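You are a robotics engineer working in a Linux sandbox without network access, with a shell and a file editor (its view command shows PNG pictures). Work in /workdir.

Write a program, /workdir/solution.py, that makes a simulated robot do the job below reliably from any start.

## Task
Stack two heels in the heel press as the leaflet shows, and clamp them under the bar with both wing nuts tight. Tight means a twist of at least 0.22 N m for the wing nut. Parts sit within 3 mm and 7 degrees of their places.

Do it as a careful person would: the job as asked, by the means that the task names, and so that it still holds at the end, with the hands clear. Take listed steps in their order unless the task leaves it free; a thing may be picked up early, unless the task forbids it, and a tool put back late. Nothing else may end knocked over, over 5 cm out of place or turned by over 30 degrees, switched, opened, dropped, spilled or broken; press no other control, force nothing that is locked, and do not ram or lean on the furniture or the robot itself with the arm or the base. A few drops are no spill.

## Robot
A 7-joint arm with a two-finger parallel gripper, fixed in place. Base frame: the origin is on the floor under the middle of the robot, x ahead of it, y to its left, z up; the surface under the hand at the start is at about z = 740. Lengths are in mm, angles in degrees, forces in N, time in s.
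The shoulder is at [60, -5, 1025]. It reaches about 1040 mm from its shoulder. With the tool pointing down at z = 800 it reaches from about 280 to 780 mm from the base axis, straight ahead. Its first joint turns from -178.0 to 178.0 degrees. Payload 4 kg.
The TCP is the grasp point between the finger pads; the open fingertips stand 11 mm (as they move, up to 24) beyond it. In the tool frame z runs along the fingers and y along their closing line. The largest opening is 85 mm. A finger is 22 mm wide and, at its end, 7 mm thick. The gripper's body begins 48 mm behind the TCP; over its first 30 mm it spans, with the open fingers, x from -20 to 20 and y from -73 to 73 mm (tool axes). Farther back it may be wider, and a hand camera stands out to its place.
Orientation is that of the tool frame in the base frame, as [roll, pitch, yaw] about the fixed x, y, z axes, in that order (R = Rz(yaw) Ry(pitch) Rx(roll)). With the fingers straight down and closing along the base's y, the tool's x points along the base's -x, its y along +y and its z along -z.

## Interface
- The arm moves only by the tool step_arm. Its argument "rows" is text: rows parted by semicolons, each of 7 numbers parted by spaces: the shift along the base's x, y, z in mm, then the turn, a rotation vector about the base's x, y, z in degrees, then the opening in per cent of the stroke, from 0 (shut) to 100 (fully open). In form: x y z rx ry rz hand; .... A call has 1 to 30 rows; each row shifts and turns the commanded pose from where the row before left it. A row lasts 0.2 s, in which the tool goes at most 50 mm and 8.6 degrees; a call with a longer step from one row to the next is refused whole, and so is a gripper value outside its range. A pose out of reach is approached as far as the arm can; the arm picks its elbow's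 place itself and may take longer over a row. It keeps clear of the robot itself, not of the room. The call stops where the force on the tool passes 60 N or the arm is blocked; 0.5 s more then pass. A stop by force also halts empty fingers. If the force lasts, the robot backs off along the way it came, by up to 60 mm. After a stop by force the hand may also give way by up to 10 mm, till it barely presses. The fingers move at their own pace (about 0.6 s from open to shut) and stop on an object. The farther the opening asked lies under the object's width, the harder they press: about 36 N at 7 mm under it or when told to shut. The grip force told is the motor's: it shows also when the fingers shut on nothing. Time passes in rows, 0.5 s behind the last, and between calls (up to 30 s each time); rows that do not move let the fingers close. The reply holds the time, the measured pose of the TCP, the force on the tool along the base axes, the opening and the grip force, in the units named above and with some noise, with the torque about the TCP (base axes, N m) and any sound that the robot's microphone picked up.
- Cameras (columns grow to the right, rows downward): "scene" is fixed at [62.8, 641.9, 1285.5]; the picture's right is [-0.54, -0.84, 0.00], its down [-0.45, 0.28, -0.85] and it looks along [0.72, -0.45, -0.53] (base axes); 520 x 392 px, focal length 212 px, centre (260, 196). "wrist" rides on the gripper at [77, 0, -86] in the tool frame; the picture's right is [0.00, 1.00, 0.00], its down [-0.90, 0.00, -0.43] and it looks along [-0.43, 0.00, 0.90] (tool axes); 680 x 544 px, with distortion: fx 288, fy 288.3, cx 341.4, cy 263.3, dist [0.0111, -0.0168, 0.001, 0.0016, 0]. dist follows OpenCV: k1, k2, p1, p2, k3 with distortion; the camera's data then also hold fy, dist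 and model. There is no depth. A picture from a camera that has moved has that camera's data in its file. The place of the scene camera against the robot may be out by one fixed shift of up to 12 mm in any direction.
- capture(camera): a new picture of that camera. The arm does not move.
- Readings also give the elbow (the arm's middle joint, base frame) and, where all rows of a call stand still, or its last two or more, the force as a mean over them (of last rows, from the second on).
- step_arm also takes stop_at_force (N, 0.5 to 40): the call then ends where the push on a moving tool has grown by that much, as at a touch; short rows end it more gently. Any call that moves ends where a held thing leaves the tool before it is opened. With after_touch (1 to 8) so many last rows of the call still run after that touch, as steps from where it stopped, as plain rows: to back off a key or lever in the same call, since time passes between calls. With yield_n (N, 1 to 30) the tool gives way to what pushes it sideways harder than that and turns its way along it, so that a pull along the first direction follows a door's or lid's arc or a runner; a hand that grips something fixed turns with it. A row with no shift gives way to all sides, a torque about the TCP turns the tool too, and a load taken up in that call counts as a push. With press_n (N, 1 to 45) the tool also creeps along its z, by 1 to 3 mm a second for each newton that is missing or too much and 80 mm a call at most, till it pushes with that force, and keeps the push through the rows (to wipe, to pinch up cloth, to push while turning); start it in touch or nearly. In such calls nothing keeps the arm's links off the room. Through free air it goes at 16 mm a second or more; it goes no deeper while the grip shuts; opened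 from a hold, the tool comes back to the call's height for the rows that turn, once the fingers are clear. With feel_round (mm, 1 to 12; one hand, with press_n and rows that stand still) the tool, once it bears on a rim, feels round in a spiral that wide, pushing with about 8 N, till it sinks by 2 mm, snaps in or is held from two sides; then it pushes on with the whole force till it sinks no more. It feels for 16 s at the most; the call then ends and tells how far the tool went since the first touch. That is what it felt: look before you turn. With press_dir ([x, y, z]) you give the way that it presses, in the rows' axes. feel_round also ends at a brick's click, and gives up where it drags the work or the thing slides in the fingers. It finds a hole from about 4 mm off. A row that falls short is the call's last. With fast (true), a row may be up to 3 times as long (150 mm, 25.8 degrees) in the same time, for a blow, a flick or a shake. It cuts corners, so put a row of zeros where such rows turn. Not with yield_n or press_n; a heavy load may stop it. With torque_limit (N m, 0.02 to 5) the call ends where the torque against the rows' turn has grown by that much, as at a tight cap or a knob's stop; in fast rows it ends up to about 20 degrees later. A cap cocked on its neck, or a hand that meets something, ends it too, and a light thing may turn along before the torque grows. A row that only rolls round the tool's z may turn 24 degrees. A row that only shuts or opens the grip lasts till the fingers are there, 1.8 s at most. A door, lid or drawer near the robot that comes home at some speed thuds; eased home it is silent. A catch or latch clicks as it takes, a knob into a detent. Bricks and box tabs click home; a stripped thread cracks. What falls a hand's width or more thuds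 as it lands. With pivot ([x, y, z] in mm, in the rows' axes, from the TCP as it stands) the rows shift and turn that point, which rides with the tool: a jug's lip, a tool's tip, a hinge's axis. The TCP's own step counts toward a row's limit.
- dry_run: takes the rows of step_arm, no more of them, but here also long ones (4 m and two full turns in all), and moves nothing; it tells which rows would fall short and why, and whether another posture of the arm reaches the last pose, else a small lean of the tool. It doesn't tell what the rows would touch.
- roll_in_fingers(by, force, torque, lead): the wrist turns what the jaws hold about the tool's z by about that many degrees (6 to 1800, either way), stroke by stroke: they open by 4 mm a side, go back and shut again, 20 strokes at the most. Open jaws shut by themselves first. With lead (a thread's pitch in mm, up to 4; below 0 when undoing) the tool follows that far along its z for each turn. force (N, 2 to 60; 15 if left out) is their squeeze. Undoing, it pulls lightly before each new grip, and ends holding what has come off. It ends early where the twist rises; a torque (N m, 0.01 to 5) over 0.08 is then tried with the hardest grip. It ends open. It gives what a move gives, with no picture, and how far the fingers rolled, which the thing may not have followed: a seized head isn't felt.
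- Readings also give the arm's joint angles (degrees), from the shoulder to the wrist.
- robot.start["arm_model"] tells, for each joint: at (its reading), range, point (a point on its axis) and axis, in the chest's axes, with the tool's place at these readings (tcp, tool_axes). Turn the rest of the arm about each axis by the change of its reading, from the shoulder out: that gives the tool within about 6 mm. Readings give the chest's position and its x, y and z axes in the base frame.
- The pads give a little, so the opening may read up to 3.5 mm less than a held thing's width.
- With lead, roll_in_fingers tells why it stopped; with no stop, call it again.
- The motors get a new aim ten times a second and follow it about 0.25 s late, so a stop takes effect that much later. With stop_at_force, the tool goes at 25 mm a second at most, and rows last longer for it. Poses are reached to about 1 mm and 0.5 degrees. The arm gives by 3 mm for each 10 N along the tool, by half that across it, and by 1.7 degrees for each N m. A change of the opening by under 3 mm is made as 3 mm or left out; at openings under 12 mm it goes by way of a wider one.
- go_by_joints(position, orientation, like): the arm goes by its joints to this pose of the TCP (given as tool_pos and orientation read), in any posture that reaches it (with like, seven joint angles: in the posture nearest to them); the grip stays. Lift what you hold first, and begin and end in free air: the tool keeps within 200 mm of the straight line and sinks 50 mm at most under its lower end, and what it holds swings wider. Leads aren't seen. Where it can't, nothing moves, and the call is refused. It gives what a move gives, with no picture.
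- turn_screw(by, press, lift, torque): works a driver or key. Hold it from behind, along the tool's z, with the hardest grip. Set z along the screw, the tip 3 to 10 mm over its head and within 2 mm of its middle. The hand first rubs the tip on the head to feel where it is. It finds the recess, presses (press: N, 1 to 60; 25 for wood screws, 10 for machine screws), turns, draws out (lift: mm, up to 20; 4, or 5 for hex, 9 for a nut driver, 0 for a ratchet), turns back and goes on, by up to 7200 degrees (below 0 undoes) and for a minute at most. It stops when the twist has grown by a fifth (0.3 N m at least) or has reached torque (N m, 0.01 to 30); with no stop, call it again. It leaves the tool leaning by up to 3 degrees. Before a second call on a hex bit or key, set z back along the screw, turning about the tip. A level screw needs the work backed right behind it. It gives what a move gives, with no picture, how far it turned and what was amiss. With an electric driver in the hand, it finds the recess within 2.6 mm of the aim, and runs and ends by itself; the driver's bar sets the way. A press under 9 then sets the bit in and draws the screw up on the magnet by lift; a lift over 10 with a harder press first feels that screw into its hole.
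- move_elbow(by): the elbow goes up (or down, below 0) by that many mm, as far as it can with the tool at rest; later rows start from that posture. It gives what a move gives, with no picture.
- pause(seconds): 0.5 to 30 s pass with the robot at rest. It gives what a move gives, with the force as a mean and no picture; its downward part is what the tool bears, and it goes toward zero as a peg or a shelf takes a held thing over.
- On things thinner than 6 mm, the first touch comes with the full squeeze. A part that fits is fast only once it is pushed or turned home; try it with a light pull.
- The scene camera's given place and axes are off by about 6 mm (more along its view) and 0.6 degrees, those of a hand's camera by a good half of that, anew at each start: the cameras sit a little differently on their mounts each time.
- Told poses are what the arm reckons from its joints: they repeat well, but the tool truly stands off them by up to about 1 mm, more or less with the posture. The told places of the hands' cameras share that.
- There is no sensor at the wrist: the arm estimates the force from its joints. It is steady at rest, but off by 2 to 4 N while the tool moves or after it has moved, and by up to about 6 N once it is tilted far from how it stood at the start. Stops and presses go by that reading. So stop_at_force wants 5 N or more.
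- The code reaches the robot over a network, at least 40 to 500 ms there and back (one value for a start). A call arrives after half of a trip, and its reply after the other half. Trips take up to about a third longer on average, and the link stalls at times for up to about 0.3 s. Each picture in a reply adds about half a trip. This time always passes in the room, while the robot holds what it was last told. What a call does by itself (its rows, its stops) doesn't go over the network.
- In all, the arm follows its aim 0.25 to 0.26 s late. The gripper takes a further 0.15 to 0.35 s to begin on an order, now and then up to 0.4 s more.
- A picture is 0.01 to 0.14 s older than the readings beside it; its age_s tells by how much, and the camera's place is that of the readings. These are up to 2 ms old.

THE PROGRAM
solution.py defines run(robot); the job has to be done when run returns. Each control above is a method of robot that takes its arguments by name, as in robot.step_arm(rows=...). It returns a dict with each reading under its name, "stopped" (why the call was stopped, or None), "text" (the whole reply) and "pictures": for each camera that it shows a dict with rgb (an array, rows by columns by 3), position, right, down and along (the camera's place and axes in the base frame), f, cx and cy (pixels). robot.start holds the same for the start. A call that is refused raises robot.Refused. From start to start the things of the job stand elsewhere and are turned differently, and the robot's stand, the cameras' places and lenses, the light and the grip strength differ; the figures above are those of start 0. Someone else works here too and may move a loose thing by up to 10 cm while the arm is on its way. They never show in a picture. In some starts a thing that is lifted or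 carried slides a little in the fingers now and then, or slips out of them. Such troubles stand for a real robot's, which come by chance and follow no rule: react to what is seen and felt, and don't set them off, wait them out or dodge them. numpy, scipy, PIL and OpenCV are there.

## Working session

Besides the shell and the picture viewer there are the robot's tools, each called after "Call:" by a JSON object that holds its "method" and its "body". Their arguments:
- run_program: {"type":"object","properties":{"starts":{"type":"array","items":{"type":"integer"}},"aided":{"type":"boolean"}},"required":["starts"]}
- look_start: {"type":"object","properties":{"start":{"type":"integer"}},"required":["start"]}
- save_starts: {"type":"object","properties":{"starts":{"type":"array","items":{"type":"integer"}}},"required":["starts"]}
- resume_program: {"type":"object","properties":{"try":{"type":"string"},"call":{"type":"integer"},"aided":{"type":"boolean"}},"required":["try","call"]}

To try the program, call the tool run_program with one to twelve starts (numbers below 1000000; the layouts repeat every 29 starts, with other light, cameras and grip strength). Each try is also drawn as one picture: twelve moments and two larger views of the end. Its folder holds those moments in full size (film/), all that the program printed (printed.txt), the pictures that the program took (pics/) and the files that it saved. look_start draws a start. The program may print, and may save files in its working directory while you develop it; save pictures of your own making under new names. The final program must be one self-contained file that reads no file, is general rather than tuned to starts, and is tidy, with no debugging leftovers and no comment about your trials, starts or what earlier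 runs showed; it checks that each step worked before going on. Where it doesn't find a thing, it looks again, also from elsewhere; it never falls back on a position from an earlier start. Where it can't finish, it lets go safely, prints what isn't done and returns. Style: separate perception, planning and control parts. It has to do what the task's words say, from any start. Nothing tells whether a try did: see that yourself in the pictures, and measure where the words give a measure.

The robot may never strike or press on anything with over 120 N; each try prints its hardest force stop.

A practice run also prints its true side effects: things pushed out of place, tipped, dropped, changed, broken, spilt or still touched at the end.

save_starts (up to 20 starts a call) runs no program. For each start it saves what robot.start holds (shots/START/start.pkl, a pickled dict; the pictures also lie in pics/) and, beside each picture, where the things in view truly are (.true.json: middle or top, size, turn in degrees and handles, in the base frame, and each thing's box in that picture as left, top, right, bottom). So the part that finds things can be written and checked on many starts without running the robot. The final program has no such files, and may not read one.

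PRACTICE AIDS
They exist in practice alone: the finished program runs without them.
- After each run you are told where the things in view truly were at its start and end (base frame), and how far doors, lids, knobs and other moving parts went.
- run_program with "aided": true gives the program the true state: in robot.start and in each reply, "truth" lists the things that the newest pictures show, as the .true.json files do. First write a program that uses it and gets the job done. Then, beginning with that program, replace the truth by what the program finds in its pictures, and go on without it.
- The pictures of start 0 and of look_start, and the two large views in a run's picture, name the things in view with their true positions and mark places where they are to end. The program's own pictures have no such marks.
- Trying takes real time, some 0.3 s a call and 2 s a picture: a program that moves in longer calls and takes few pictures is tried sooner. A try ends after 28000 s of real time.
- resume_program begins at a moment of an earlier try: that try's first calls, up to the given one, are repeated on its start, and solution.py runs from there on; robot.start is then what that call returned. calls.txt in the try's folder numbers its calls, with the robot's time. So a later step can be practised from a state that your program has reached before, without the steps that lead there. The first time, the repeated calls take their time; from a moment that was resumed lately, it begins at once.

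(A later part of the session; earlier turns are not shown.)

```bash
cd /workdir; cat src/p2*.py
```

```text
# ======================================================================================
# Planning
# ======================================================================================

UPPER_ARM, FOREARM, WRIST_TO_TCP = 420.8, 314.4, 309.5
ROAMING_Z = 1080.0
HOPELESS = 30.0  # The doubt of a grip that cannot do what it is meant for.


def arm_demands(tool):
    """What a tool pose asks of the arm with its elbow up: stretch, angles of joints 1, 2 and 4, wrist bend and twist."""
    wrist = apply(tool, (0, 0, -WRIST_TO_TCP)) - SHOULDER
    span = np.linalg.norm(wrist)
    q1 = np.degrees(np.arctan2(wrist[1], wrist[0]))
    q4 = np.arccos(np.clip((span ** 2 - UPPER_ARM ** 2 - FOREARM ** 2) / (2 * UPPER_ARM * FOREARM), -1, 1))
    q2 = np.degrees(np.arccos(wrist[2] / span) - np.arcsin(np.clip(FOREARM * np.sin(q4) / span, -1, 1)))
    forearm = (turn(z=q1) @ turn(y=q2 + np.degrees(q4)))[:3, 2]
    bend = np.degrees(np.arccos(np.clip(forearm @ tool[:3, 2], -1, 1)))
    return span, q1, q2, np.degrees(q4), bend, wrap(yaw_of(tool @ DOWN) - q1)


def twist_of(tool):
    return arm_demands(tool)[5]


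def reachable(tool, slack=0.0):
    span, *_, bend, twist = arm_demands(tool)
    return 295 - slack < span < UPPER_ARM + FOREARM - 14 + slack and bend < 102 + slack and abs(twist) < 150 + slack


def strain(tool):
    """How far a pose is from the arm's easiest: about 1 for a quarter turn of the wrist."""
    span, *_, bend, twist = arm_demands(tool)
    return (twist / 90) ** 2 + (max(0, bend - 60) / 30) ** 2 + (max(0, span - 680) / 40) ** 2


def posture(tool):
    """Joint angles, with the elbow up, for a pose in which the fingers point about downward."""
    _, q1, q2, q4, bend, twist = arm_demands(tool)
    return [q1, q2, 0.0, q4, 0.0, bend, twist]


def between(start, goal, stride=35.0, swing=7.5, laps=0):
    """Poses along a straight line, the last being the goal; laps adds whole turns about the vertical."""
    yaw = wrap(yaw_of(goal) - yaw_of(start)) + 360 * laps
    lean = difference(start, turn(z=-yaw) @ goal)[3:]
    count = max(1, int(np.ceil(max(distance(start, goal) / stride, (abs(yaw) + np.linalg.norm(lean)) / swing))))
    poses = []
    for share in np.arange(1, count + 1) / count:
        pose = turn(z=share * yaw) @ turn(*(share * lean)) @ start
        pose[:3, 3] = (1 - share) * start[:3, 3] + share * goal[:3, 3]
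        poses.append(pose)
    return poses


def azimuth(point):
    return float(np.degrees(np.arctan2(point[1] - SHOULDER[1], point[0] - SHOULDER[0])))


def overlook(point, heading=None, height=ROAMING_Z):
    """A high pose in reach from which the camera looks down on a place on the bench."""
    outward = azimuth(point)
    heading = outward if heading is None else heading
    for back in range(0, 900, 15):
        pose = level(point[0], point[1], 0, outward) @ shift(x=-back)
        pose = tool_pose(apply(level(*pose[:3, 3], heading), (-70, 0, height)), heading, 18)
        if reachable(pose):
            return pose
    return tool_pose(apply(level(*SHOULDER[:2], 0, outward), (450, 0, ROAMING_Z)), outward, 18)


def press_points():
    posts = [((STUD_X, y, 0), 4.0, STUD_HEIGHT) for y in STUD_PLACES]
    posts += [((0, y + hole, 0), 2.0, PIN_HEIGHT) for y in HEEL_PLACES for hole in PIN_HOLES]
    top = np.stack(np.meshgrid(*(np.linspace(-half, half, half // 3) for half in PLATE[1].astype(int)), 0), -1).reshape(-1, 3)
    walls = [along_polygon(PLATE, 6.0)[0] - (0, 0, z) for z in np.linspace(0, PLATE_HEIGHT, 4)]
    return np.concatenate([top, *walls] + [circle(foot, radius, 6)[0] + (0, 0, z) for foot, radius, height in posts
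                                           for z in np.linspace(0, height, 12)])


def leaflet_points():
    half, depth, height = LEAFLET
    along, across = (grid.ravel() for grid in np.meshgrid(np.linspace(0, 2, 39), np.linspace(-half, half, 29)))
    return np.c_[along * depth, across, height * (1 - abs(along - 1))]


class Scene:
    """What is known of the bench: the press, the leaflet, the parts, and points that the bench is known to bear."""

    def __init__(self, press, leaflet):
        self.press, self.leaflet = press, leaflet
        self.floor = press[2, 3] - PLATE_HEIGHT
        self.travel_z = press[2, 3] + STUD_HEIGHT + 45
        self.loose, self.placed, self.failures = [], [], []
        self.footing = apply(press, np.c_[PLATE, np.zeros(4)])[:, :2]
        self.fixed = [(apply(press, press_points()), 0.0)]
        if leaflet is not None:
            self.fixed.append((apply(leaflet, leaflet_points()), 8.0))

    def add(self, part):
        self.loose.append(part)
        self.footing = np.r_[self.footing, [part.middle[:2]]]

    @property
    def known(self):
        return self.loose + self.placed

    def missing(self):
        """The kinds of which not all parts are accounted for."""
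        known = [part.kind for part in self.known]
        return [kind for kind in KINDS if known.count(kind) < sum(step[0] is kind for step in STEPS)]

    def in_sight(self, eye, point, on_bench):
        """Whether a point is on the job's stretch of the bench, with no leaflet in the way; if on the bench, no press either."""
        x, y, _ = apply(inverse(self.press), point)
        ray = point + np.linspace(0, 1, 80)[:, None] * (eye - point)
        hidden = (np.abs(apply(inverse(self.press), ray)) < (*PLATE[1], 30)).all(1) & on_bench
        if self.leaflet is not None:
            depth, across, z = apply(inverse(self.leaflet), ray).T
            hidden |= (abs(across) < LEAFLET[0]) & (z < LEAFLET[2] * (1 - abs(depth / LEAFLET[1] - 1)))
        return abs(y) < 570 and abs(x) < 380 and not hidden.any()

    def lies_free(self, part):
        """Whether a part is so far from other things that it cannot be leaning on them."""
        points = self.obstacles([part])
        return mismatch(apply(part.pose, part.kind.hull)[:, :2], points[points[:, 2] < self.floor + 25, :2]).min() > 3.5

    def fences(self):
        """Other people's things may stand to the left and right of the job's; the hand keeps out of there."""
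        across = apply(inverse(self.press), np.c_[self.footing, np.zeros(len(self.footing))])[:, 1]
        grid = np.meshgrid(np.arange(-300, 301, 15), (min(across.min(), -400) - 100, max(across.max(), 400) + 100),
                           np.arange(0, 181, 15))
        return apply(self.press, np.stack(grid, -1).reshape(-1, 3))

    def obstacles(self, without=()):
        """Points on things, each with the room to leave around it."""
        groups = self.fixed + [(self.fences(), 8.0)]
        groups += [(apply(part.pose, part.kind.shell), 0.0) for part in self.known if part not in without]
        return np.concatenate([np.c_[points, np.full(len(points), room)] for points, room in groups])

    def place_of(self, kind, side):
        """Where a part is to end, on the left (0) or the right (1) of the press."""
        if kind in LAYERS:
            return self.press @ shift(0, HEEL_PLACES[side], sum(layer.thickness for layer in LAYERS[:LAYERS.index(kind)]))
        top = sum(layer.thickness for layer in LAYERS)
        return self.press @ (shift(STUD_X, 0, top) if kind is BAR else shift(STUD_X, STUD_PLACES[side], STUD_HEIGHT))


def clearance(tool, opening, obstacles, floor):
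    """The least gap between the hand and things, less the room due; only the fingers' ends may come close."""
    boxes = hand_boxes(round(opening))
    room = np.where(boxes[:, 1, 2] > fingertip_z(round(opening)) - 10, 0.0, 4.0)
    drop = np.minimum(boxes[:, 0] * tool[2, :3], boxes[:, 1] * tool[2, :3]).sum(1)
    heights = tool[2, 3] + drop - floor
    least = (heights - room)[(room > 0) | (heights < -1)].min()
    local = apply(inverse(tool), obstacles[:, :3])
    near = (np.abs(local[:, 0] - 25) < 115) & (np.abs(local[:, 1]) < 130) & (local[:, 2] < 60)
    if near.any():
        gaps = np.maximum(boxes[:, 0] - local[near, None], local[near, None] - boxes[:, 1]).clip(0)
        least = min(least, (np.linalg.norm(gaps, axis=2) - room - obstacles[near, 3:]).min())
    return least


@dataclass
class Grip:
    """The tool's pose for taking a part, how doubtful that grip is, and the opening to come down with.

    The rest is the attitude in which the part can be set down on the bench again.
    """
    part: Part
    pinch: Pinch
    tilt: float
    tool: np.ndarray
    doubt: float
    rest: np.ndarray
    opening: float = STROKE

    @property
    def held(self):
        return inverse(self.tool) @ self.part.pose

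    @property
    def manner(self):
        return self.part.kind, self.pinch, self.tilt


def grip_on(part, pinch, tilt, floor):
    """The grip whose pads cover a pinch, with their lowest corner just off the floor.

    A lying nut may have one wing on the floor, so there the corner goes right down, close under the wing tips;
    other pinches of it lie midway across the pads.
    """
    point = apply(part.pose, pinch.point)
    height = point[2] - floor - (-0.5 if part.lying else 6.0 if part.kind is NUT else 0.9)
    sine, cosine = np.sin(np.radians(abs(tilt))), np.cos(np.radians(tilt))
    if not part.lying:
        inset = max(5.0, 11 - abs(tilt) / 5)
    else:
        inset = height / (sine + cosine) if pinch.fits_press else height / max(2 * sine, height / 11)
    depth = (height - inset * sine) / cosine
    tool = tool_pose(point, yaw_of(part.pose @ pinch.jaws), tilt)
    tool = tool @ shift(np.sign(tilt) * (11 - inset), 0, depth - fingertip_z(pinch.width))
    rest = inverse(level(*part.pose[:2, 3], floor, yaw_of(part.pose))) @ part.pose if part.lying else np.eye(4)
    return Grip(part, pinch, tilt, tool, pinch.doubt + abs(tilt) / 7, rest)


def room_at(scene, obstacles, tool, width):
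    """The widest useful opening with which the hand can come down to a pose, and the gap left; or None."""
    if not (reachable(tool) and reachable(at_height(tool, scene.travel_z))):
        return None
    best = None
    for play in (7.0, 4.5, 2.5):
        wide = min(width + 2 * play, STROKE)
        gap = min(clearance(backed(tool, up), opening, obstacles, scene.floor)
                  for up, opening in ((0, wide), (0, width), (12, wide), (40, wide)))
        if gap > 1.2 and (best is None or min(gap, play) > best[1]):
            best = wide, min(gap, play)
        if gap > play:
            break
    return best


ATTITUDES = np.array([turn(x=roll) @ tool_pose((0, 0, 0), 0, tilt) for roll in (0, 40, -40) for tilt in range(-54, 63, 2)])


def righted(grip):
    """A grip with the rest that brings its part nearest to the right way up, as far as the hand can lean over the bench.

    A part that is let go with some lean drops the rest of the way; if the lean is too great, the doubt is too.
    """
    part, poses = grip.part, ATTITUDES @ grip.held
    leans = np.array([part.lean(pose) for pose in poses])
    for index in np.argsort(leans + 25 * np.abs(ATTITUDES[:, 2, 1]) + 3 * ATTITUDES[:, 2, 2]):
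        height = -apply(poses[index], part.kind.hull)[:, 2].min()
        if clearance(raised(ATTITUDES[index], height), grip.pinch.width + 9, np.zeros((0, 4)), 0) > 5:
            share = leans[index] / (39 if part.kind is NUT else 62 if part.kind is BAR else 77)
            return replace(grip, rest=raised(poses[index], height), doubt=grip.doubt + 10 * share ** 2 + HOPELESS * (share > 1))
    return replace(grip, doubt=np.inf)


def onward_grips(scene, part):
    """Grips with which a part can go straight to the press; if it is the wrong way up, those that can right it."""
    if not part.wrong_way_up:
        return [grip_on(part, pinch, tilt, scene.floor) for pinch in part.kind.pinches if pinch.fits_press
                for tilt in ((0,) if part.kind is NUT else (0, 10))]
    tilts = (-30, -20, -10, 0, 20, 28, 35, 45, 55) if part.lying else (52, 58)
    grips = [righted(grip_on(part, pinch, tilt, scene.floor)) for pinch in part.kind.pinches[:4] for tilt in tilts]
    return [grip for grip in grips if grip.doubt < HOPELESS]


def askew_grips(scene, part):
    """Grips on a part in any attitude: for each pinch that is not too steep and each tilt, the deepest one with room.

    The fingers can also take a nut's wings level, if they reach down to the lower one.
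    """
    own = np.c_[apply(part.pose, part.kind.hull), np.zeros(len(part.kind.hull))]
    obstacles, grips = scene.obstacles([part]), []
    for pinch, tilt in itertools.product(part.kind.fallen_pinches, (0, 15, -15, 30, -30, 45)):
        jaws = part.pose @ pinch.jaws
        slope = np.degrees(np.arcsin(jaws[2, 1]))
        ways = [(slope, depth) for depth in (9, 7, 5, 3.8, 2)] + [(0, 7)] * (part.kind is NUT and abs(slope) < 25)
        for roll, depth in ways * (abs(slope) < 45):
            tool = level(*jaws[:3, 3], yaw_of(jaws)) @ turn(x=roll) @ tool_pose((0, 0, 0), 0, tilt)
            tool = tool @ shift(tilt / 9, 0, depth - fingertip_z(pinch.width))
            if clearance(tool, pinch.width + 5, obstacles, scene.floor) > 1.2 < clearance(tool, pinch.width + 12, own, 0):
                doubt = pinch.doubt + (abs(tilt) + abs(slope)) / 10 + max(0, 5 - depth)
                grips.append(righted(Grip(part, pinch, tilt, tool, doubt, np.eye(4))))
                break
    return grips


def shifting_grips(scene, part):
    """All grips with which a part can be moved to another place on the bench."""
    pinches = part.kind.pinches + (NUT.lying_pinches if part.lying else [])
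    return [grip_on(part, pinch, tilt, scene.floor) for pinch in pinches for tilt in pinch.tilts]


def best_grip(scene, grips, without=()):
    """Of some grips on one part, the surest one that has room; or None."""
    best, best_score = None, -np.inf
    obstacles = scene.obstacles([*(grip.part for grip in grips), *without])
    for grip in grips:
        room = room_at(scene, obstacles, grip.tool, grip.pinch.width)
        if room is not None and reachable(hover_for(scene, grip.tool)):
            score = room[1] - grip.doubt - strain(grip.tool) - 3 * scene.failures.count(grip.manner)
            if score > best_score:
                best, best_score, grip.opening = grip, score, room[0]
    return best


def free_spots(scene, part):
    """Points on the bench among the job's things, the roomiest and handiest first, with the room around each."""
    x, y = (grid.ravel() for grid in np.meshgrid(np.arange(-260, 161, 20), np.arange(-440, 441, 20)))
    spots = apply(at_height(scene.press, scene.floor), np.c_[x, y, 0 * x])
    footing = cv2.convexHull(scene.footing.astype(np.float32))
    inside = np.array([cv2.pointPolygonTest(footing, spot, True) for spot in spots[:, :2].tolist()])
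    room = cKDTree(scene.obstacles([part])[:, :2]).query(spots[:, :2])[0]
    reach = np.linalg.norm(spots[:, :2] - SHOULDER[:2], axis=1)
    usable = (inside > 0) & (room > 40) & (reach > 360) & (reach < 690)
    score = np.minimum(room, 80) + np.minimum(inside, 40) - abs(reach - 520) / 8
    score -= np.linalg.norm(spots - part.middle, axis=1) / 25
    return spots[usable][np.argsort(-score[usable])]


def plan_set_down(scene, part, held, width, rest, avoid=()):
    """Where to set a held part down, resting in a given way, so that it can go on from there.

    Returns the part's pose and the opening for letting go, or None.
    """
    obstacles = scene.obstacles([part])
    tree = cKDTree(obstacles[:, :2])
    for spot in free_spots(scene, part)[:150]:
        if any(np.linalg.norm(spot[:2] - point[:2]) < 110 for point in avoid):
            continue
        options = []
        for yaw in azimuth(spot) + np.arange(0, 360, 30):
            pose = resting(part.kind, rest, spot, yaw, scene.floor)
            there, tool = Part(part.kind, pose), pose @ inverse(held)
            if not reachable(tool) or tree.query(apply(there.pose, part.kind.hull)[:, :2])[0].min() < 15:
                continue
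            room = room_at(scene, obstacles, tool, width)
            if part.kind is not NUT:
                there = Part(part.kind, resting(part.kind, np.eye(4), spot, yaw, scene.floor), flipped=part.lean(rest) > 90)
            plain = [grip for grip in onward_grips(scene, there) if there.wrong_way_up or grip.tilt == 0]
            onward = room and room[1] > 4 and best_grip(scene, plain, [part])
            if onward and onward.opening > onward.pinch.width + 8:
                options.append((strain(tool) + strain(onward.tool) + onward.doubt, pose, room[0]))
        if options:
            return min(options, key=lambda option: option[0])[1:]
    return None


def viewpoints(scene, point):
    """Poses from which the camera sees a place closely and from different sides."""
    frame = level(*point, azimuth(point))
    poses = [overlook(apply(frame, (x, y, 0)), azimuth(point), scene.travel_z + 60)
             for x, y in ((30, 95), (30, -95), (-110, -70), (-110, 70))]
    return [pose for pose in poses if clearance(pose, STROKE, scene.obstacles(), scene.floor) > 5]


def hover_for(scene, tool):
    """A pose at travel height from which the camera has a clear view of what a grip aims at."""
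    return at_height(tool @ shift(z=-110), scene.travel_z)


def plan_route(scene, start, goal, opening, load=None):
    """Poses that lead at travel height to above a goal, clear of things and within the joints' ranges.

    The load holds points of what is carried, in the tool frame.
    """
    obstacles = scene.obstacles()
    obstacles = obstacles[obstacles[:, 2] > scene.floor + 30]
    tree = cKDTree(obstacles[:, :3])
    first, last = (at_height(pose, max(pose[2, 3], scene.travel_z)) for pose in (start, goal))

    def passable(poses):
        if not all(reachable(pose, slack=10) for pose in poses):
            return False
        return all(clearance(pose, opening, obstacles, scene.floor) > 0
                   and (load is None or tree.query(apply(pose, load))[0].min() > 6) for pose in poses[1::2])

    def eased(pose, inward, upright):
        point = pose[:3, 3] - apply(turn(z=azimuth(pose[:3, 3])), (inward, 0, 0))
        return tool_pose(point, yaw_of(pose @ DOWN)) if upright else shift(*(point - pose[:3, 3])) @ pose

    # Turning while tilted would flip the wrist, so the hand straightens up for the way.
    tilted = min(slant_of(first), slant_of(last)) < 163 and np.linalg.norm(difference(first, last)[3:]) > 20
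    ways = sorted(itertools.product((0, 60, 130, 200), (0, 60, 130, 200), (1,) if tilted else (0, 1)), key=sum)
    for (ins, outs, upright), bulge, laps in itertools.product(ways, (False, True), (0, 1, -1)):
        a, b = eased(first, ins, upright), eased(last, outs, upright)
        middle = between(a, b, laps=laps)
        if bulge:
            middle = [on_arc(pose, a, b, (index + 1) / len(middle)) for index, pose in enumerate(middle)]
        poses = between(first, a) + middle + between(b, last)
        if passable(poses):
            return between(start, first) + poses
    return None


def on_arc(pose, start, goal, share):
    """A pose of a straight way, pushed out so that its distance from the shoulder changes evenly."""
    radii = [np.linalg.norm(each[:2, 3] - SHOULDER[:2]) for each in (pose, start, goal)]
    outward = (1 - share) * radii[1] + share * radii[2] - radii[0]
    return shift(*apply(turn(z=azimuth(pose[:3, 3])), (outward, 0, 0))) @ pose


def screwed(pose, nut, angle):
    """A pose after it has followed a nut down its thread by an angle."""
    return shift(*nut[:2, 3], -LEAD * angle / 360) @ turn(z=-angle) @ shift(*-nut[:2, 3]) @ pose


def hub_grip(nut):
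    """The tool's pose for turning a nut: the pads take its hub, and their edges drive the wings.

    Of the two such poses, it is the one that leaves the wrist more travel for screwing down.
    """
    point = apply(nut, (0, 0, NUT.LENGTH / 2 + fingertip_z(2 * NUT.RADIUS)))
    return max((tool_pose(point, yaw_of(nut) + yaw) for yaw in (90, -90)), key=lambda pose: wrap(twist_of(pose) + 45))


def moving_grips(scene, part):
    return (askew_grips if part.askew else shifting_grips)(scene, part)


def next_grip(scene, kind):
    """The grip that brings the job on, and the family that it is of; or None.

    What has fallen is put on the bench first. A part that cannot go to the press as it lies is moved
    to a handier place, and if it cannot be gripped at all, a neighbour is.
    """
    fallen = sorted((part for part in scene.loose if part.askew), key=lambda part: -part.middle[2])
    parts = fallen or sorted((part for part in scene.loose if part.kind is kind), key=lambda part: part.wrong_way_up)
    pairs = sorted(itertools.product(parts, scene.loose), key=lambda pair: distance(pair[0].pose, pair[1].pose))
    neighbours = [other for part, other in pairs if other not in parts and distance(part.pose, other.pose) < 170]
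    choices = [(part, onward_grips) for part in parts if not part.askew] + [(part, moving_grips) for part in parts + neighbours]
    for part, family in choices:
        grip = best_grip(scene, family(scene, part))
        if grip is not None:
            return grip, family
    return None
```

```bash
cd /workdir; cat src/p3*.py src/p4*.py
```

```text
# ======================================================================================
# Control
# ======================================================================================

class Arm:
    """Moves the tool through poses, works the fingers and takes pictures."""

    def __init__(self, robot):
        self.robot = robot
        self.mount = np.eye(4)
        self._read(robot.start)
        self.tool_from_camera = inverse(told_camera(robot.start["pictures"]["wrist"])) @ self.pose
        self.asked = min(self.opening, STROKE)
        self._lose_aim()

    def _read(self, reply):
        self.reply = reply
        self.pose = shift(*reply["tool_pos"])
        self.pose[:3, :3] = Rotation.from_euler("xyz", reply["orientation"], degrees=True).as_matrix()
        self.opening = float(reply["gripper_width"])
        self.joints = np.array(reply["joint angles"], float)

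    def _call(self, control, **arguments):
        try:
            self._read(control(**arguments))
        except self.robot.Refused as refusal:
            self._lose_aim()
            raise Trouble(f"the robot refused a move ({refusal})") from refusal

    def _lose_aim(self):
        """The commanded pose is not told; after a stop it is estimated anew from where the tool rests."""
        self.aim, self.landings = self.pose.copy(), 1

    def _send(self, poses, **options):
        """One call of step_arm; returns why it stopped, or None. The robot takes shifts in tenths of a mm."""
        rows = []
        for pose in poses:
            row = difference(self.aim, pose)
            row = np.r_[row[:3].round(1), row[3:].round(2)]
            self.aim = stepped(self.aim, row)
            rows.append(" ".join(f"{value:.2f}" for value in (*row, np.clip(100 * self.asked / STROKE, 0, 100))))
        self._call(self.robot.step_arm, rows=";".join(rows), **options)
        if self.reply["stopped"]:
            self._lose_aim()
        return self.reply["stopped"]

    def travel(self, poses):
        """Go through poses in free air and come to rest."""
        poses = poses + poses[-1:] * 2
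        for first in range(0, len(poses), 30):
            stopped = self._send(poses[first:first + 30])
            error = difference(self.aim, self.pose)
            if stopped or np.linalg.norm(error[:3]) > 6 or np.linalg.norm(error[3:]) > 3:
                self._lose_aim()
                raise Trouble(f"the arm did not get through ({stopped or 'it fell short'})")
        self.landings += 1
        self.aim = stepped(self.aim, error / min(self.landings, 12))

    def move(self, goal, stride=35.0):
        self.travel(between(self.aim, goal, stride))

    def feel(self, goal, force, stride=2.5):
        """Go slowly straight to a pose, ending early at a touch; returns how far short the tool stayed."""
        poses = between(self.aim, goal, stride)
        for first in range(0, len(poses), 30):
            if self._send(poses[first:first + 30], stop_at_force=force):
                break
        return self.pose[2, 3] - goal[2, 3]

    def work_fingers(self, opening):
        if abs(opening - self.asked) > 0.5:
            self.asked = opening
            self._send([self.aim])

    def settle(self):
        """Stand still till the fingers have come to rest."""
        self._send([self.aim] * 4)

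    def twist(self, poses, torque):
        """Turn through up to 30 poses, until the torque has grown by an amount; returns whether it did."""
        stopped = self._send(poses, torque_limit=torque)
        if stopped and "torque" not in stopped:
            raise Trouble(f"the wrist did not get round ({stopped})")
        return bool(stopped)

    def lean(self, by):
        """Shift the commanded pose up or down while the tool is held fast, so that it pulls or pushes."""
        self._send([raised(self.aim, by)] * 3)

    def raise_elbow(self):
        self._call(self.robot.move_elbow, by=400)
        self._lose_aim()

    @property
    def holds_something(self):
        return self.opening > self.asked + 3.5

    @property
    def wrist_flipped(self):
        return self.joints[5] < 0 and slant_of(self.pose) > 160

    def swing_to(self, goal):
        """Go by joints, high above the bench, into the posture with the elbow up."""
        angles = Rotation.from_matrix(goal[:3, :3]).as_euler("xyz", degrees=True)
        self._call(self.robot.go_by_joints, position=goal[:3, 3].tolist(), orientation=angles.tolist(),
                   like=[float(q) for q in posture(goal)])
        self._lose_aim()

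    def look(self):
        picture = self.robot.capture(camera="wrist")["pictures"]["wrist"]
        return View(picture, told_camera(picture) @ self.tool_from_camera, self.opening, self.mount)


# ======================================================================================
# The job
# ======================================================================================

# Places to look down on, about the press.
OVERVIEW = ((0, 330), (0, -330), (110, 0))
SEARCH = ((0, 0), (-130, -200), (-130, 200), (120, 250), (-120, 450), (120, -250), (-120, -450))

# Tool poses for calibrating the camera: x, y and z about the press, heading and tilt.
CALIBRATION = ((-60, 0, 200, 0, 0), (-60, 0, 110, 0, 0), (-70, 0, 130, 0, 25),
               (-25, 30, 150, -80, 0), (-25, -30, 150, 80, 0), (-30, 0, 130, 135, 0))

# The twist, in N m, at which a wing nut is left. It is well over the 0.22 asked for, since the arm reads it only roughly.
TIGHT_TORQUE = 0.65


@dataclass
class Load:
    """A part in the fingers: where it is pinched, its pose in the tool frame, and how it can be set down."""
    part: Part
    pinch: Pinch
    held: np.ndarray
    rest: np.ndarray

    def tool_for(self, pose):
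        return pose @ inverse(self.held)


class Job:
    """Finds the things, brings each part to its place and checks it there."""

    def __init__(self, robot):
        self.robot, self.arm = robot, Arm(robot)
        self.scene = self.load = None

    # ---- Looking around ----

    def find_press(self):
        """Look where the first picture shows something like the press, then all along the bench."""
        arm = self.arm
        first = View(self.robot.start["pictures"]["wrist"], arm.pose, arm.opening, arm.mount)
        places = [pose[:3, 3] for pose in plate_candidates(first)[:2]]
        places += [apply(level(*SHOULDER[:2], 0, angle), (560, 0, 0)) for angle in (0, 35, -35, 70, -70)]
        arm.move(at_height(arm.aim, max(arm.aim[2, 3], ROAMING_Z + 30)))
        for place in places:
            arm.swing_to(overlook(place))
            view = arm.look()
            for guess in plate_candidates(view)[:3]:
                fit = fit_press(view, guess)
                if fit.support > 0.55 and fit.seen > 0.7:
                    return fit.pose, view
        raise Trouble("the heel press was not found")

    def get_bearings(self):
        """Find the press, the leaflet and the parts, and calibrate the camera on the press."""
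        arm = self.arm
        press, view = self.find_press()
        views, close = [view], []
        for x, y in OVERVIEW:
            arm.move(overlook(apply(press, (x, y, 0)), yaw_of(press)), 45)
            views.append(arm.look())
        for x, y, z, heading, tilt in CALIBRATION:
            arm.move(tool_pose(apply(press, (x, y, z)), yaw_of(press) + heading, tilt), 45)
            close.append(arm.look())
        arm.mount, press = calibrate(close, press)
        for view in views + close:
            view.remount(arm.mount)
        self.scene = Scene(press, find_leaflet(views, press))
        for view in views + close:
            self.note_parts(view)
        self.search(())
        return True

    def note_parts(self, view):
        """Add the missing parts that a view shows lying free; returns the colours and places of those that do not."""
        scene, doubtful = self.scene, []

        def allowed(point):
            return scene.in_sight(view.eye, point, on_bench=True) and all(
                np.linalg.norm(point - part.middle) > 18 for part in scene.loose)

        colours = {kind.colour for kind in scene.missing()}
        for part in find_parts(view, [kind for kind in KINDS if kind.colour in colours], allowed, scene.floor):
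            if not scene.lies_free(part):
                doubtful.append((part.kind.colour, part.middle))
            elif part.kind in scene.missing():
                scene.add(part)
        return doubtful

    def locate(self, view, part):
        """Update a resting part's pose from a view, or else forget the part; returns whether it was there."""
        pose = find_again(view, part, self.scene.floor)
        if pose is None:
            self.scene.loose.remove(part)
        else:
            part.pose = pose
        return pose is not None

    def check_parts(self, view, place):
        """Forget the loose parts about a place that a view should show but does not."""
        for part in list(self.scene.loose):
            if np.linalg.norm(part.middle[:2] - place[:2]) < 200 and view.sees(apply(part.pose, part.kind.hull)).all():
                if part.askew:
                    self.scene.loose.remove(part)
                else:
                    self.locate(view, part)

    def inspect(self, colour, point):
        """Look closely and from several sides for a missing part of a colour, however it lies."""
        scene, views = self.scene, []
        kinds = [kind for kind in scene.missing() if kind.colour == colour]
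        for pose in viewpoints(scene, point) if kinds else ():
            self.go_over(pose)
            views.append(self.arm.look())
        part = find_fallen(views, kinds, point, scene.known, scene.floor) if len(views) > 1 else None
        if part is not None:
            scene.add(part)

    def search(self, points):
        """Look down on some points, then on one place after another until all parts are accounted for.

        If none is missing at first, something may have been moved. Last of all, the press is looked at closely.
        """
        scene, inspected = self.scene, []
        complete = not scene.missing()
        places = [apply(scene.press, (x, y, 0)) for x, y in SEARCH + OVERVIEW]
        for index, place in enumerate([*points, *places]):
            if index >= len(points) and not scene.missing():
                return
            self.go_over(overlook(place))
            view = self.arm.look()
            if complete and index < len(points):
                self.check_parts(view, place)
            suspects = self.note_parts(view)
            suspects += [(kind.colour, point) for kind in scene.missing()
                         for point in stains(view, kind.colour, scene.known, scene.floor)
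                         if scene.in_sight(view.eye, point, on_bench=False)]
            suspects += [(BAR.colour, place)] * (index <= len(points))
            for colour, point in suspects:
                if all(colour != other or np.linalg.norm(point[:2] - done[:2]) > 30 for other, done in inspected):
                    inspected.append((colour, point))
                    self.inspect(colour, point)
        for kind, side in STEPS:
            if kind in scene.missing():
                self.inspect(kind.colour, scene.place_of(kind, side)[:3, 3])

    # ---- Handling parts ----

    def go_over(self, goal):
        """Travel to above a tool pose."""
        arm, load = self.arm, self.load
        carried = None if load is None else apply(load.held, load.part.kind.hull)
        route = plan_route(self.scene, arm.aim, goal, arm.opening, carried)
        if route is None:
            raise Trouble("no clear way was found for the hand")
        arm.travel(route)

    def rise(self):
        arm = self.arm
        if arm.aim[2, 3] < self.scene.travel_z - 5:
            first = between(arm.aim, raised(arm.aim, 5), 2.5)
            arm.travel(first + between(first[-1], at_height(arm.aim, self.scene.travel_z), 20))

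    def right_wrist(self):
        """A wrist that has flipped over comes back when the elbow is raised with the hand stretched out."""
        heading = azimuth(self.scene.press[:3, 3])
        point = apply(level(*SHOULDER[:2], 0, heading), (580, 0, self.scene.travel_z + 70))
        self.go_over(tool_pose(point, heading, 55))
        self.arm.raise_elbow()
        self.arm.move(tool_pose(point, heading))

    def aim(self, grip, family):
        """Look closely at a resting part; returns the grip as it now has to be, or None if it must be planned anew."""
        arm, scene, part = self.arm, self.scene, grip.part
        arm.work_fingers(grip.opening)
        self.go_over(hover_for(scene, grip.tool))
        view = arm.look()
        if not self.locate(view, part):
            raise Trouble(f"the {part.kind.name} is not where it was seen")
        part.flipped = part.kind is TIP and is_flipped(view, part)
        return best_grip(scene, [other for other in family(scene, part) if other.tilt == grip.tilt
                                 and np.linalg.norm(difference(grip.tool, other.tool)[3:]) < 20])

    def take(self, grip):
        """Grip a part and lift it."""
        arm, scene, part, tool = self.arm, self.scene, grip.part, grip.tool
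        arm.work_fingers(grip.opening)
        self.go_over(backed(tool, 20))
        arm.move(backed(tool, 20))
        if arm.feel(tool, 8) > 2.5:
            raise Trouble(f"the fingers met something beside the {part.kind.name}")
        arm.work_fingers(max(0, grip.pinch.width - 9))
        if not -5 < arm.opening - grip.pinch.width < 3:
            raise Trouble(f"the fingers did not shut on the {part.kind.name} as they should")
        held = inverse(arm.pose) @ part.pose
        self.load = Load(part, grip.pinch, shift(y=-apply(held, grip.pinch.point)[1]) @ held, grip.rest)
        scene.loose.remove(part)
        self.rise()

    def see_load(self):
        """Check how the part sits in the fingers. A heel's layer was measured better on the bench, unless it has slid."""
        load, view = self.load, self.arm.look()
        fit = fit_held(view, load.part.kind, view.tool @ load.held, load.pinch)
        if fit.support < 0.55:
            raise Trouble(f"the {load.part.kind.name} was not made out in the fingers")
        seen, pinch = inverse(view.tool) @ fit.pose, shift(*load.pinch.point)
        moved = difference(load.held @ pinch, seen @ pinch)
        if load.part.kind not in LAYERS or np.linalg.norm(moved[:3]) > 2.2 or np.linalg.norm(moved[3:]) > 3:
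            load.held = seen
        if moved[2] > 3.5:
            raise Trouble(f"the {load.part.kind.name} has slid toward the fingertips")

    def let_go(self, opening):
        """Open the fingers and draw them back; returns the part that they held."""
        load, arm = self.load, self.arm
        part, self.load = Part(load.part.kind, arm.pose @ load.held), None
        part.flipped = load.part.lean(part.pose) > 90 and part.kind is TIP
        arm.work_fingers(opening)
        if abs(arm.aim[2, 1]) > 0.2:
            arm.move(backed(arm.aim, 30), 5)
        self.rise()
        return part

    def set_down(self):
        """Set the held part down at a free spot of the bench; if it drops over there, look how it has come to lie."""
        arm, scene, load = self.arm, self.scene, self.load
        taken = []
        for _ in range(3):
            plan = plan_set_down(scene, load.part, load.held, load.pinch.width, load.rest, taken)
            if plan is None:
                break
            pose, opening = plan
            tool = load.tool_for(pose)
            self.go_over(tool)
            arm.move(raised(tool, 22))
            if arm.feel(raised(tool, -6), 6, 1.5) - 6 < 6:
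                part = self.let_go(opening)
                if part.kind is NUT or not load.part.askew and slant_of(pose) < 1:
                    scene.add(part)
                else:
                    self.search([part.middle])
                return
            taken.append(pose[:3, 3])
            self.rise()
        raise Trouble(f"no free spot was found for the {load.part.kind.name}")

    def seat(self, place):
        """Lower the held part over the pins or studs into its place, and check it there."""
        arm, scene, load = self.arm, self.scene, self.load
        kind = load.part.kind
        if kind is BAR:
            place = min((place, place @ turn(z=180)), key=lambda pose: strain(load.tool_for(pose)))
        entry = scene.press[2, 3] + (STUD_HEIGHT if kind is BAR else PIN_HEIGHT) - place[2, 3]
        for aside in (0, 1.3, -1.3):
            self.go_over(load.tool_for(place))
            self.see_load()
            tool = load.tool_for(place) @ shift(aside)
            arm.move(raised(tool, entry + 5))
            if arm.feel(raised(tool, -6), 10, 2.0) - 6 < 2.3:
                break
            self.rise()
        else:
            raise Trouble(f"the {kind.name} did not go down into its place")
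        self.let_go(load.pinch.width + 10)
        if not self.note_placed(kind, place):
            raise Trouble(f"the {kind.name} is not seen in its place")

    def note_placed(self, kind, place):
        """Whether the camera shows a flat part in its place; if so, it counts as placed."""
        part = Part(kind, place)
        fit = fit_stacked(self.arm.look(), part)
        there = fit.support > 0.6 and fit.seen > 0.4 and distance(fit.pose, place) < 3
        if there:
            self.scene.placed.append(part)
        return there

    # ---- The wing nuts ----

    def start_nut(self, stud):
        """Set the held nut on a stud, give it half a turn and try it with a light pull."""
        arm, load = self.arm, self.load
        place = min((stud @ turn(z=yaw) for yaw in range(0, 360, 5)),
                    key=lambda pose: abs(twist_of(load.tool_for(pose)) - 50))
        for _ in range(3):
            self.go_over(load.tool_for(place))
            self.see_load()
            tool = load.tool_for(place)
            arm.move(raised(tool, 5))
            arm.feel(raised(tool, -8), 6, 0.7)
            arm.lean(-3.5)
            arm.twist([screwed(arm.aim, stud, angle) for angle in np.linspace(7.5, 180, 24)], 0.45)
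            height = arm.pose[2, 3]
            arm.lean(6.5)
            if arm.pose[2, 3] - height < 1.0:
                arm.lean(height - arm.aim[2, 3])
                pose = level(*stud[:2, 3], stud[2, 3] - CAUGHT_DEPTH, yaw_of(arm.pose @ load.held))
                self.scene.placed.append(Part(NUT, pose))
                self.load = None
                arm.work_fingers(NUT.SPAN + 12)
                self.rise()
                return
            self.rise()
        raise Trouble("the wing nut did not catch on its stud")

    def grip_hub(self, nut):
        """Take a nut on its stud by the hub, coming round clockwise so that the wrist's friction is taken up."""
        arm, tool = self.arm, hub_grip(nut.pose)
        lead_in = screwed(tool, nut.pose, -5)
        arm.work_fingers(NUT.SPAN + 12)
        if distance(arm.aim, tool) > 10:
            self.rise()
            self.go_over(lead_in)
            arm.move(raised(lead_in, 20))
            if arm.feel(lead_in, 8) > 2.5:
                raise Trouble("the fingers met something beside a wing nut")
            arm.move(tool)
        else:
            back = twist_of(lead_in) - twist_of(arm.aim)
            arm.travel(between(arm.aim, lead_in, laps=round((back - wrap(back)) / 360)) + [tool])
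        arm.work_fingers(2 * NUT.RADIUS - 9)
        if not -4 < arm.opening - 2 * NUT.RADIUS < 6:
            nut.pose = nut.pose @ turn(z=-50)
            raise Trouble("the fingers did not shut on a wing nut's hub")
        return tool

    def turn_nut(self, nut, angle, pace, slip=0.0):
        """Screw a nut down by one stroke, at so many degrees a row; returns whether it came up tight.

        A stiff nut lags behind the fingers, so it is reckoned to have turned less by the slip.
        """
        arm, tool = self.arm, self.grip_hub(nut)
        angles = np.arange(pace, min(angle, twist_of(tool) + 140) + 0.1, pace)
        tight = arm.twist([screwed(tool, nut.pose, each) for each in angles], TIGHT_TORQUE)
        turned = (yaw_of(tool) - yaw_of(arm.pose) + 90) % 360 - 90
        nut.pose = screwed(nut.pose, nut.pose, turned - slip)
        arm.work_fingers(NUT.SPAN + 12)
        return tight

    def tighten(self):
        """Run both nuts down near the bar and tighten them by turns, so that it stays level; then try each again."""
        nuts = [part for part in reversed(self.scene.placed) if part.kind is NUT]
        bar_top = self.scene.place_of(BAR, 0)[2, 3] + BAR.thickness
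        for nut in nuts:
            while nut.pose[2, 3] > bar_top + 0.3:
                if self.turn_nut(nut, 180, 7.5):
                    break
        for _ in range(2):
            slack = nuts[::-1]
            for _ in range(20):
                slack = [nut for nut in slack if not self.turn_nut(nut, 90, 3.0, slip=10)]
            if slack:
                raise Trouble("a wing nut turns without getting tight")
        return True

    # ---- The steps ----

    def advance(self, kind, side):
        """Bring a part of a kind one move nearer to its place; returns whether it is there."""
        scene, place = self.scene, self.scene.place_of(kind, side)
        if self.arm.wrist_flipped:
            self.right_wrist()
        if all(part.kind is not kind for part in scene.loose):
            raise Trouble(f"no {kind.name} was found")
        plan = next_grip(scene, kind)
        if plan is None:
            raise Trouble(f"the fingers have no room at the {kind.name}")
        grip, family = plan
        scene.failures.append(grip.manner)
        grip = grip if grip.part.askew else self.aim(grip, family)
        if grip is None:
            return False
        self.take(grip)
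        onward = family is onward_grips and not grip.part.wrong_way_up
        if onward:
            self.see_load()
            (self.start_nut if kind is NUT else self.seat)(place)
        else:
            self.set_down()
        scene.failures.clear()
        return onward

    def get_clear(self):
        """Lift the hand clear of everything and put down what it still holds."""
        arm = self.arm
        arm.settle()
        if not arm.holds_something:
            self.load = None
        if self.load is None:
            arm.work_fingers(min(STROKE, max(arm.asked, arm.opening + 8)))
        self.rise()
        if self.load is not None:
            self.set_down()

    def recover(self):
        """Get clear and look again where the trouble was."""
        if self.scene is not None:
            place = self.arm.pose[:3, 3].copy()
            self.get_clear()
            self.search([place])

    def persist(self, step, tries):
        """Repeat a step until it reports that it is done, recovering after each trouble."""
        trouble = None
        for _ in range(tries):
            try:
                if trouble is not None:
                    self.recover()
                trouble = None
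                if step():
                    return
            except Trouble as fresh:
                trouble = fresh
                print(f"Trouble: {trouble}.")
        raise trouble or Trouble("the part did not come any nearer to its place")

    def do(self):
        """Work through the job; returns the names of the steps that are not done."""
        steps = [("find the press and the parts", self.get_bearings, 3)]
        steps += [(f"fit the {kind.name}" + ("" if kind is BAR else (" on the left", " on the right")[side]),
                   functools.partial(self.advance, kind, side), 14) for kind, side in STEPS]
        steps += [("tighten the wing nuts", self.tighten, 5)]
        for index, (_, step, tries) in enumerate(steps):
            try:
                self.persist(step, tries)
            except Trouble:
                return [name for name, _, _ in steps[index:]]
        return []

    def withdraw(self):
        """Leave the hand empty and high above the bench."""
        if self.scene is not None:
            self.get_clear()
            self.go_over(overlook(self.scene.press[:3, 3]))


def run(robot):
    job = Job(robot)
    left = job.do()
    try:
        job.withdraw()
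    except Trouble as trouble:
        print(f"Trouble: {trouble}.")
    print(f"Not done: {'; '.join(left)}." if left else "Both heels are stacked and clamped, and both wing nuts are tight.")
```

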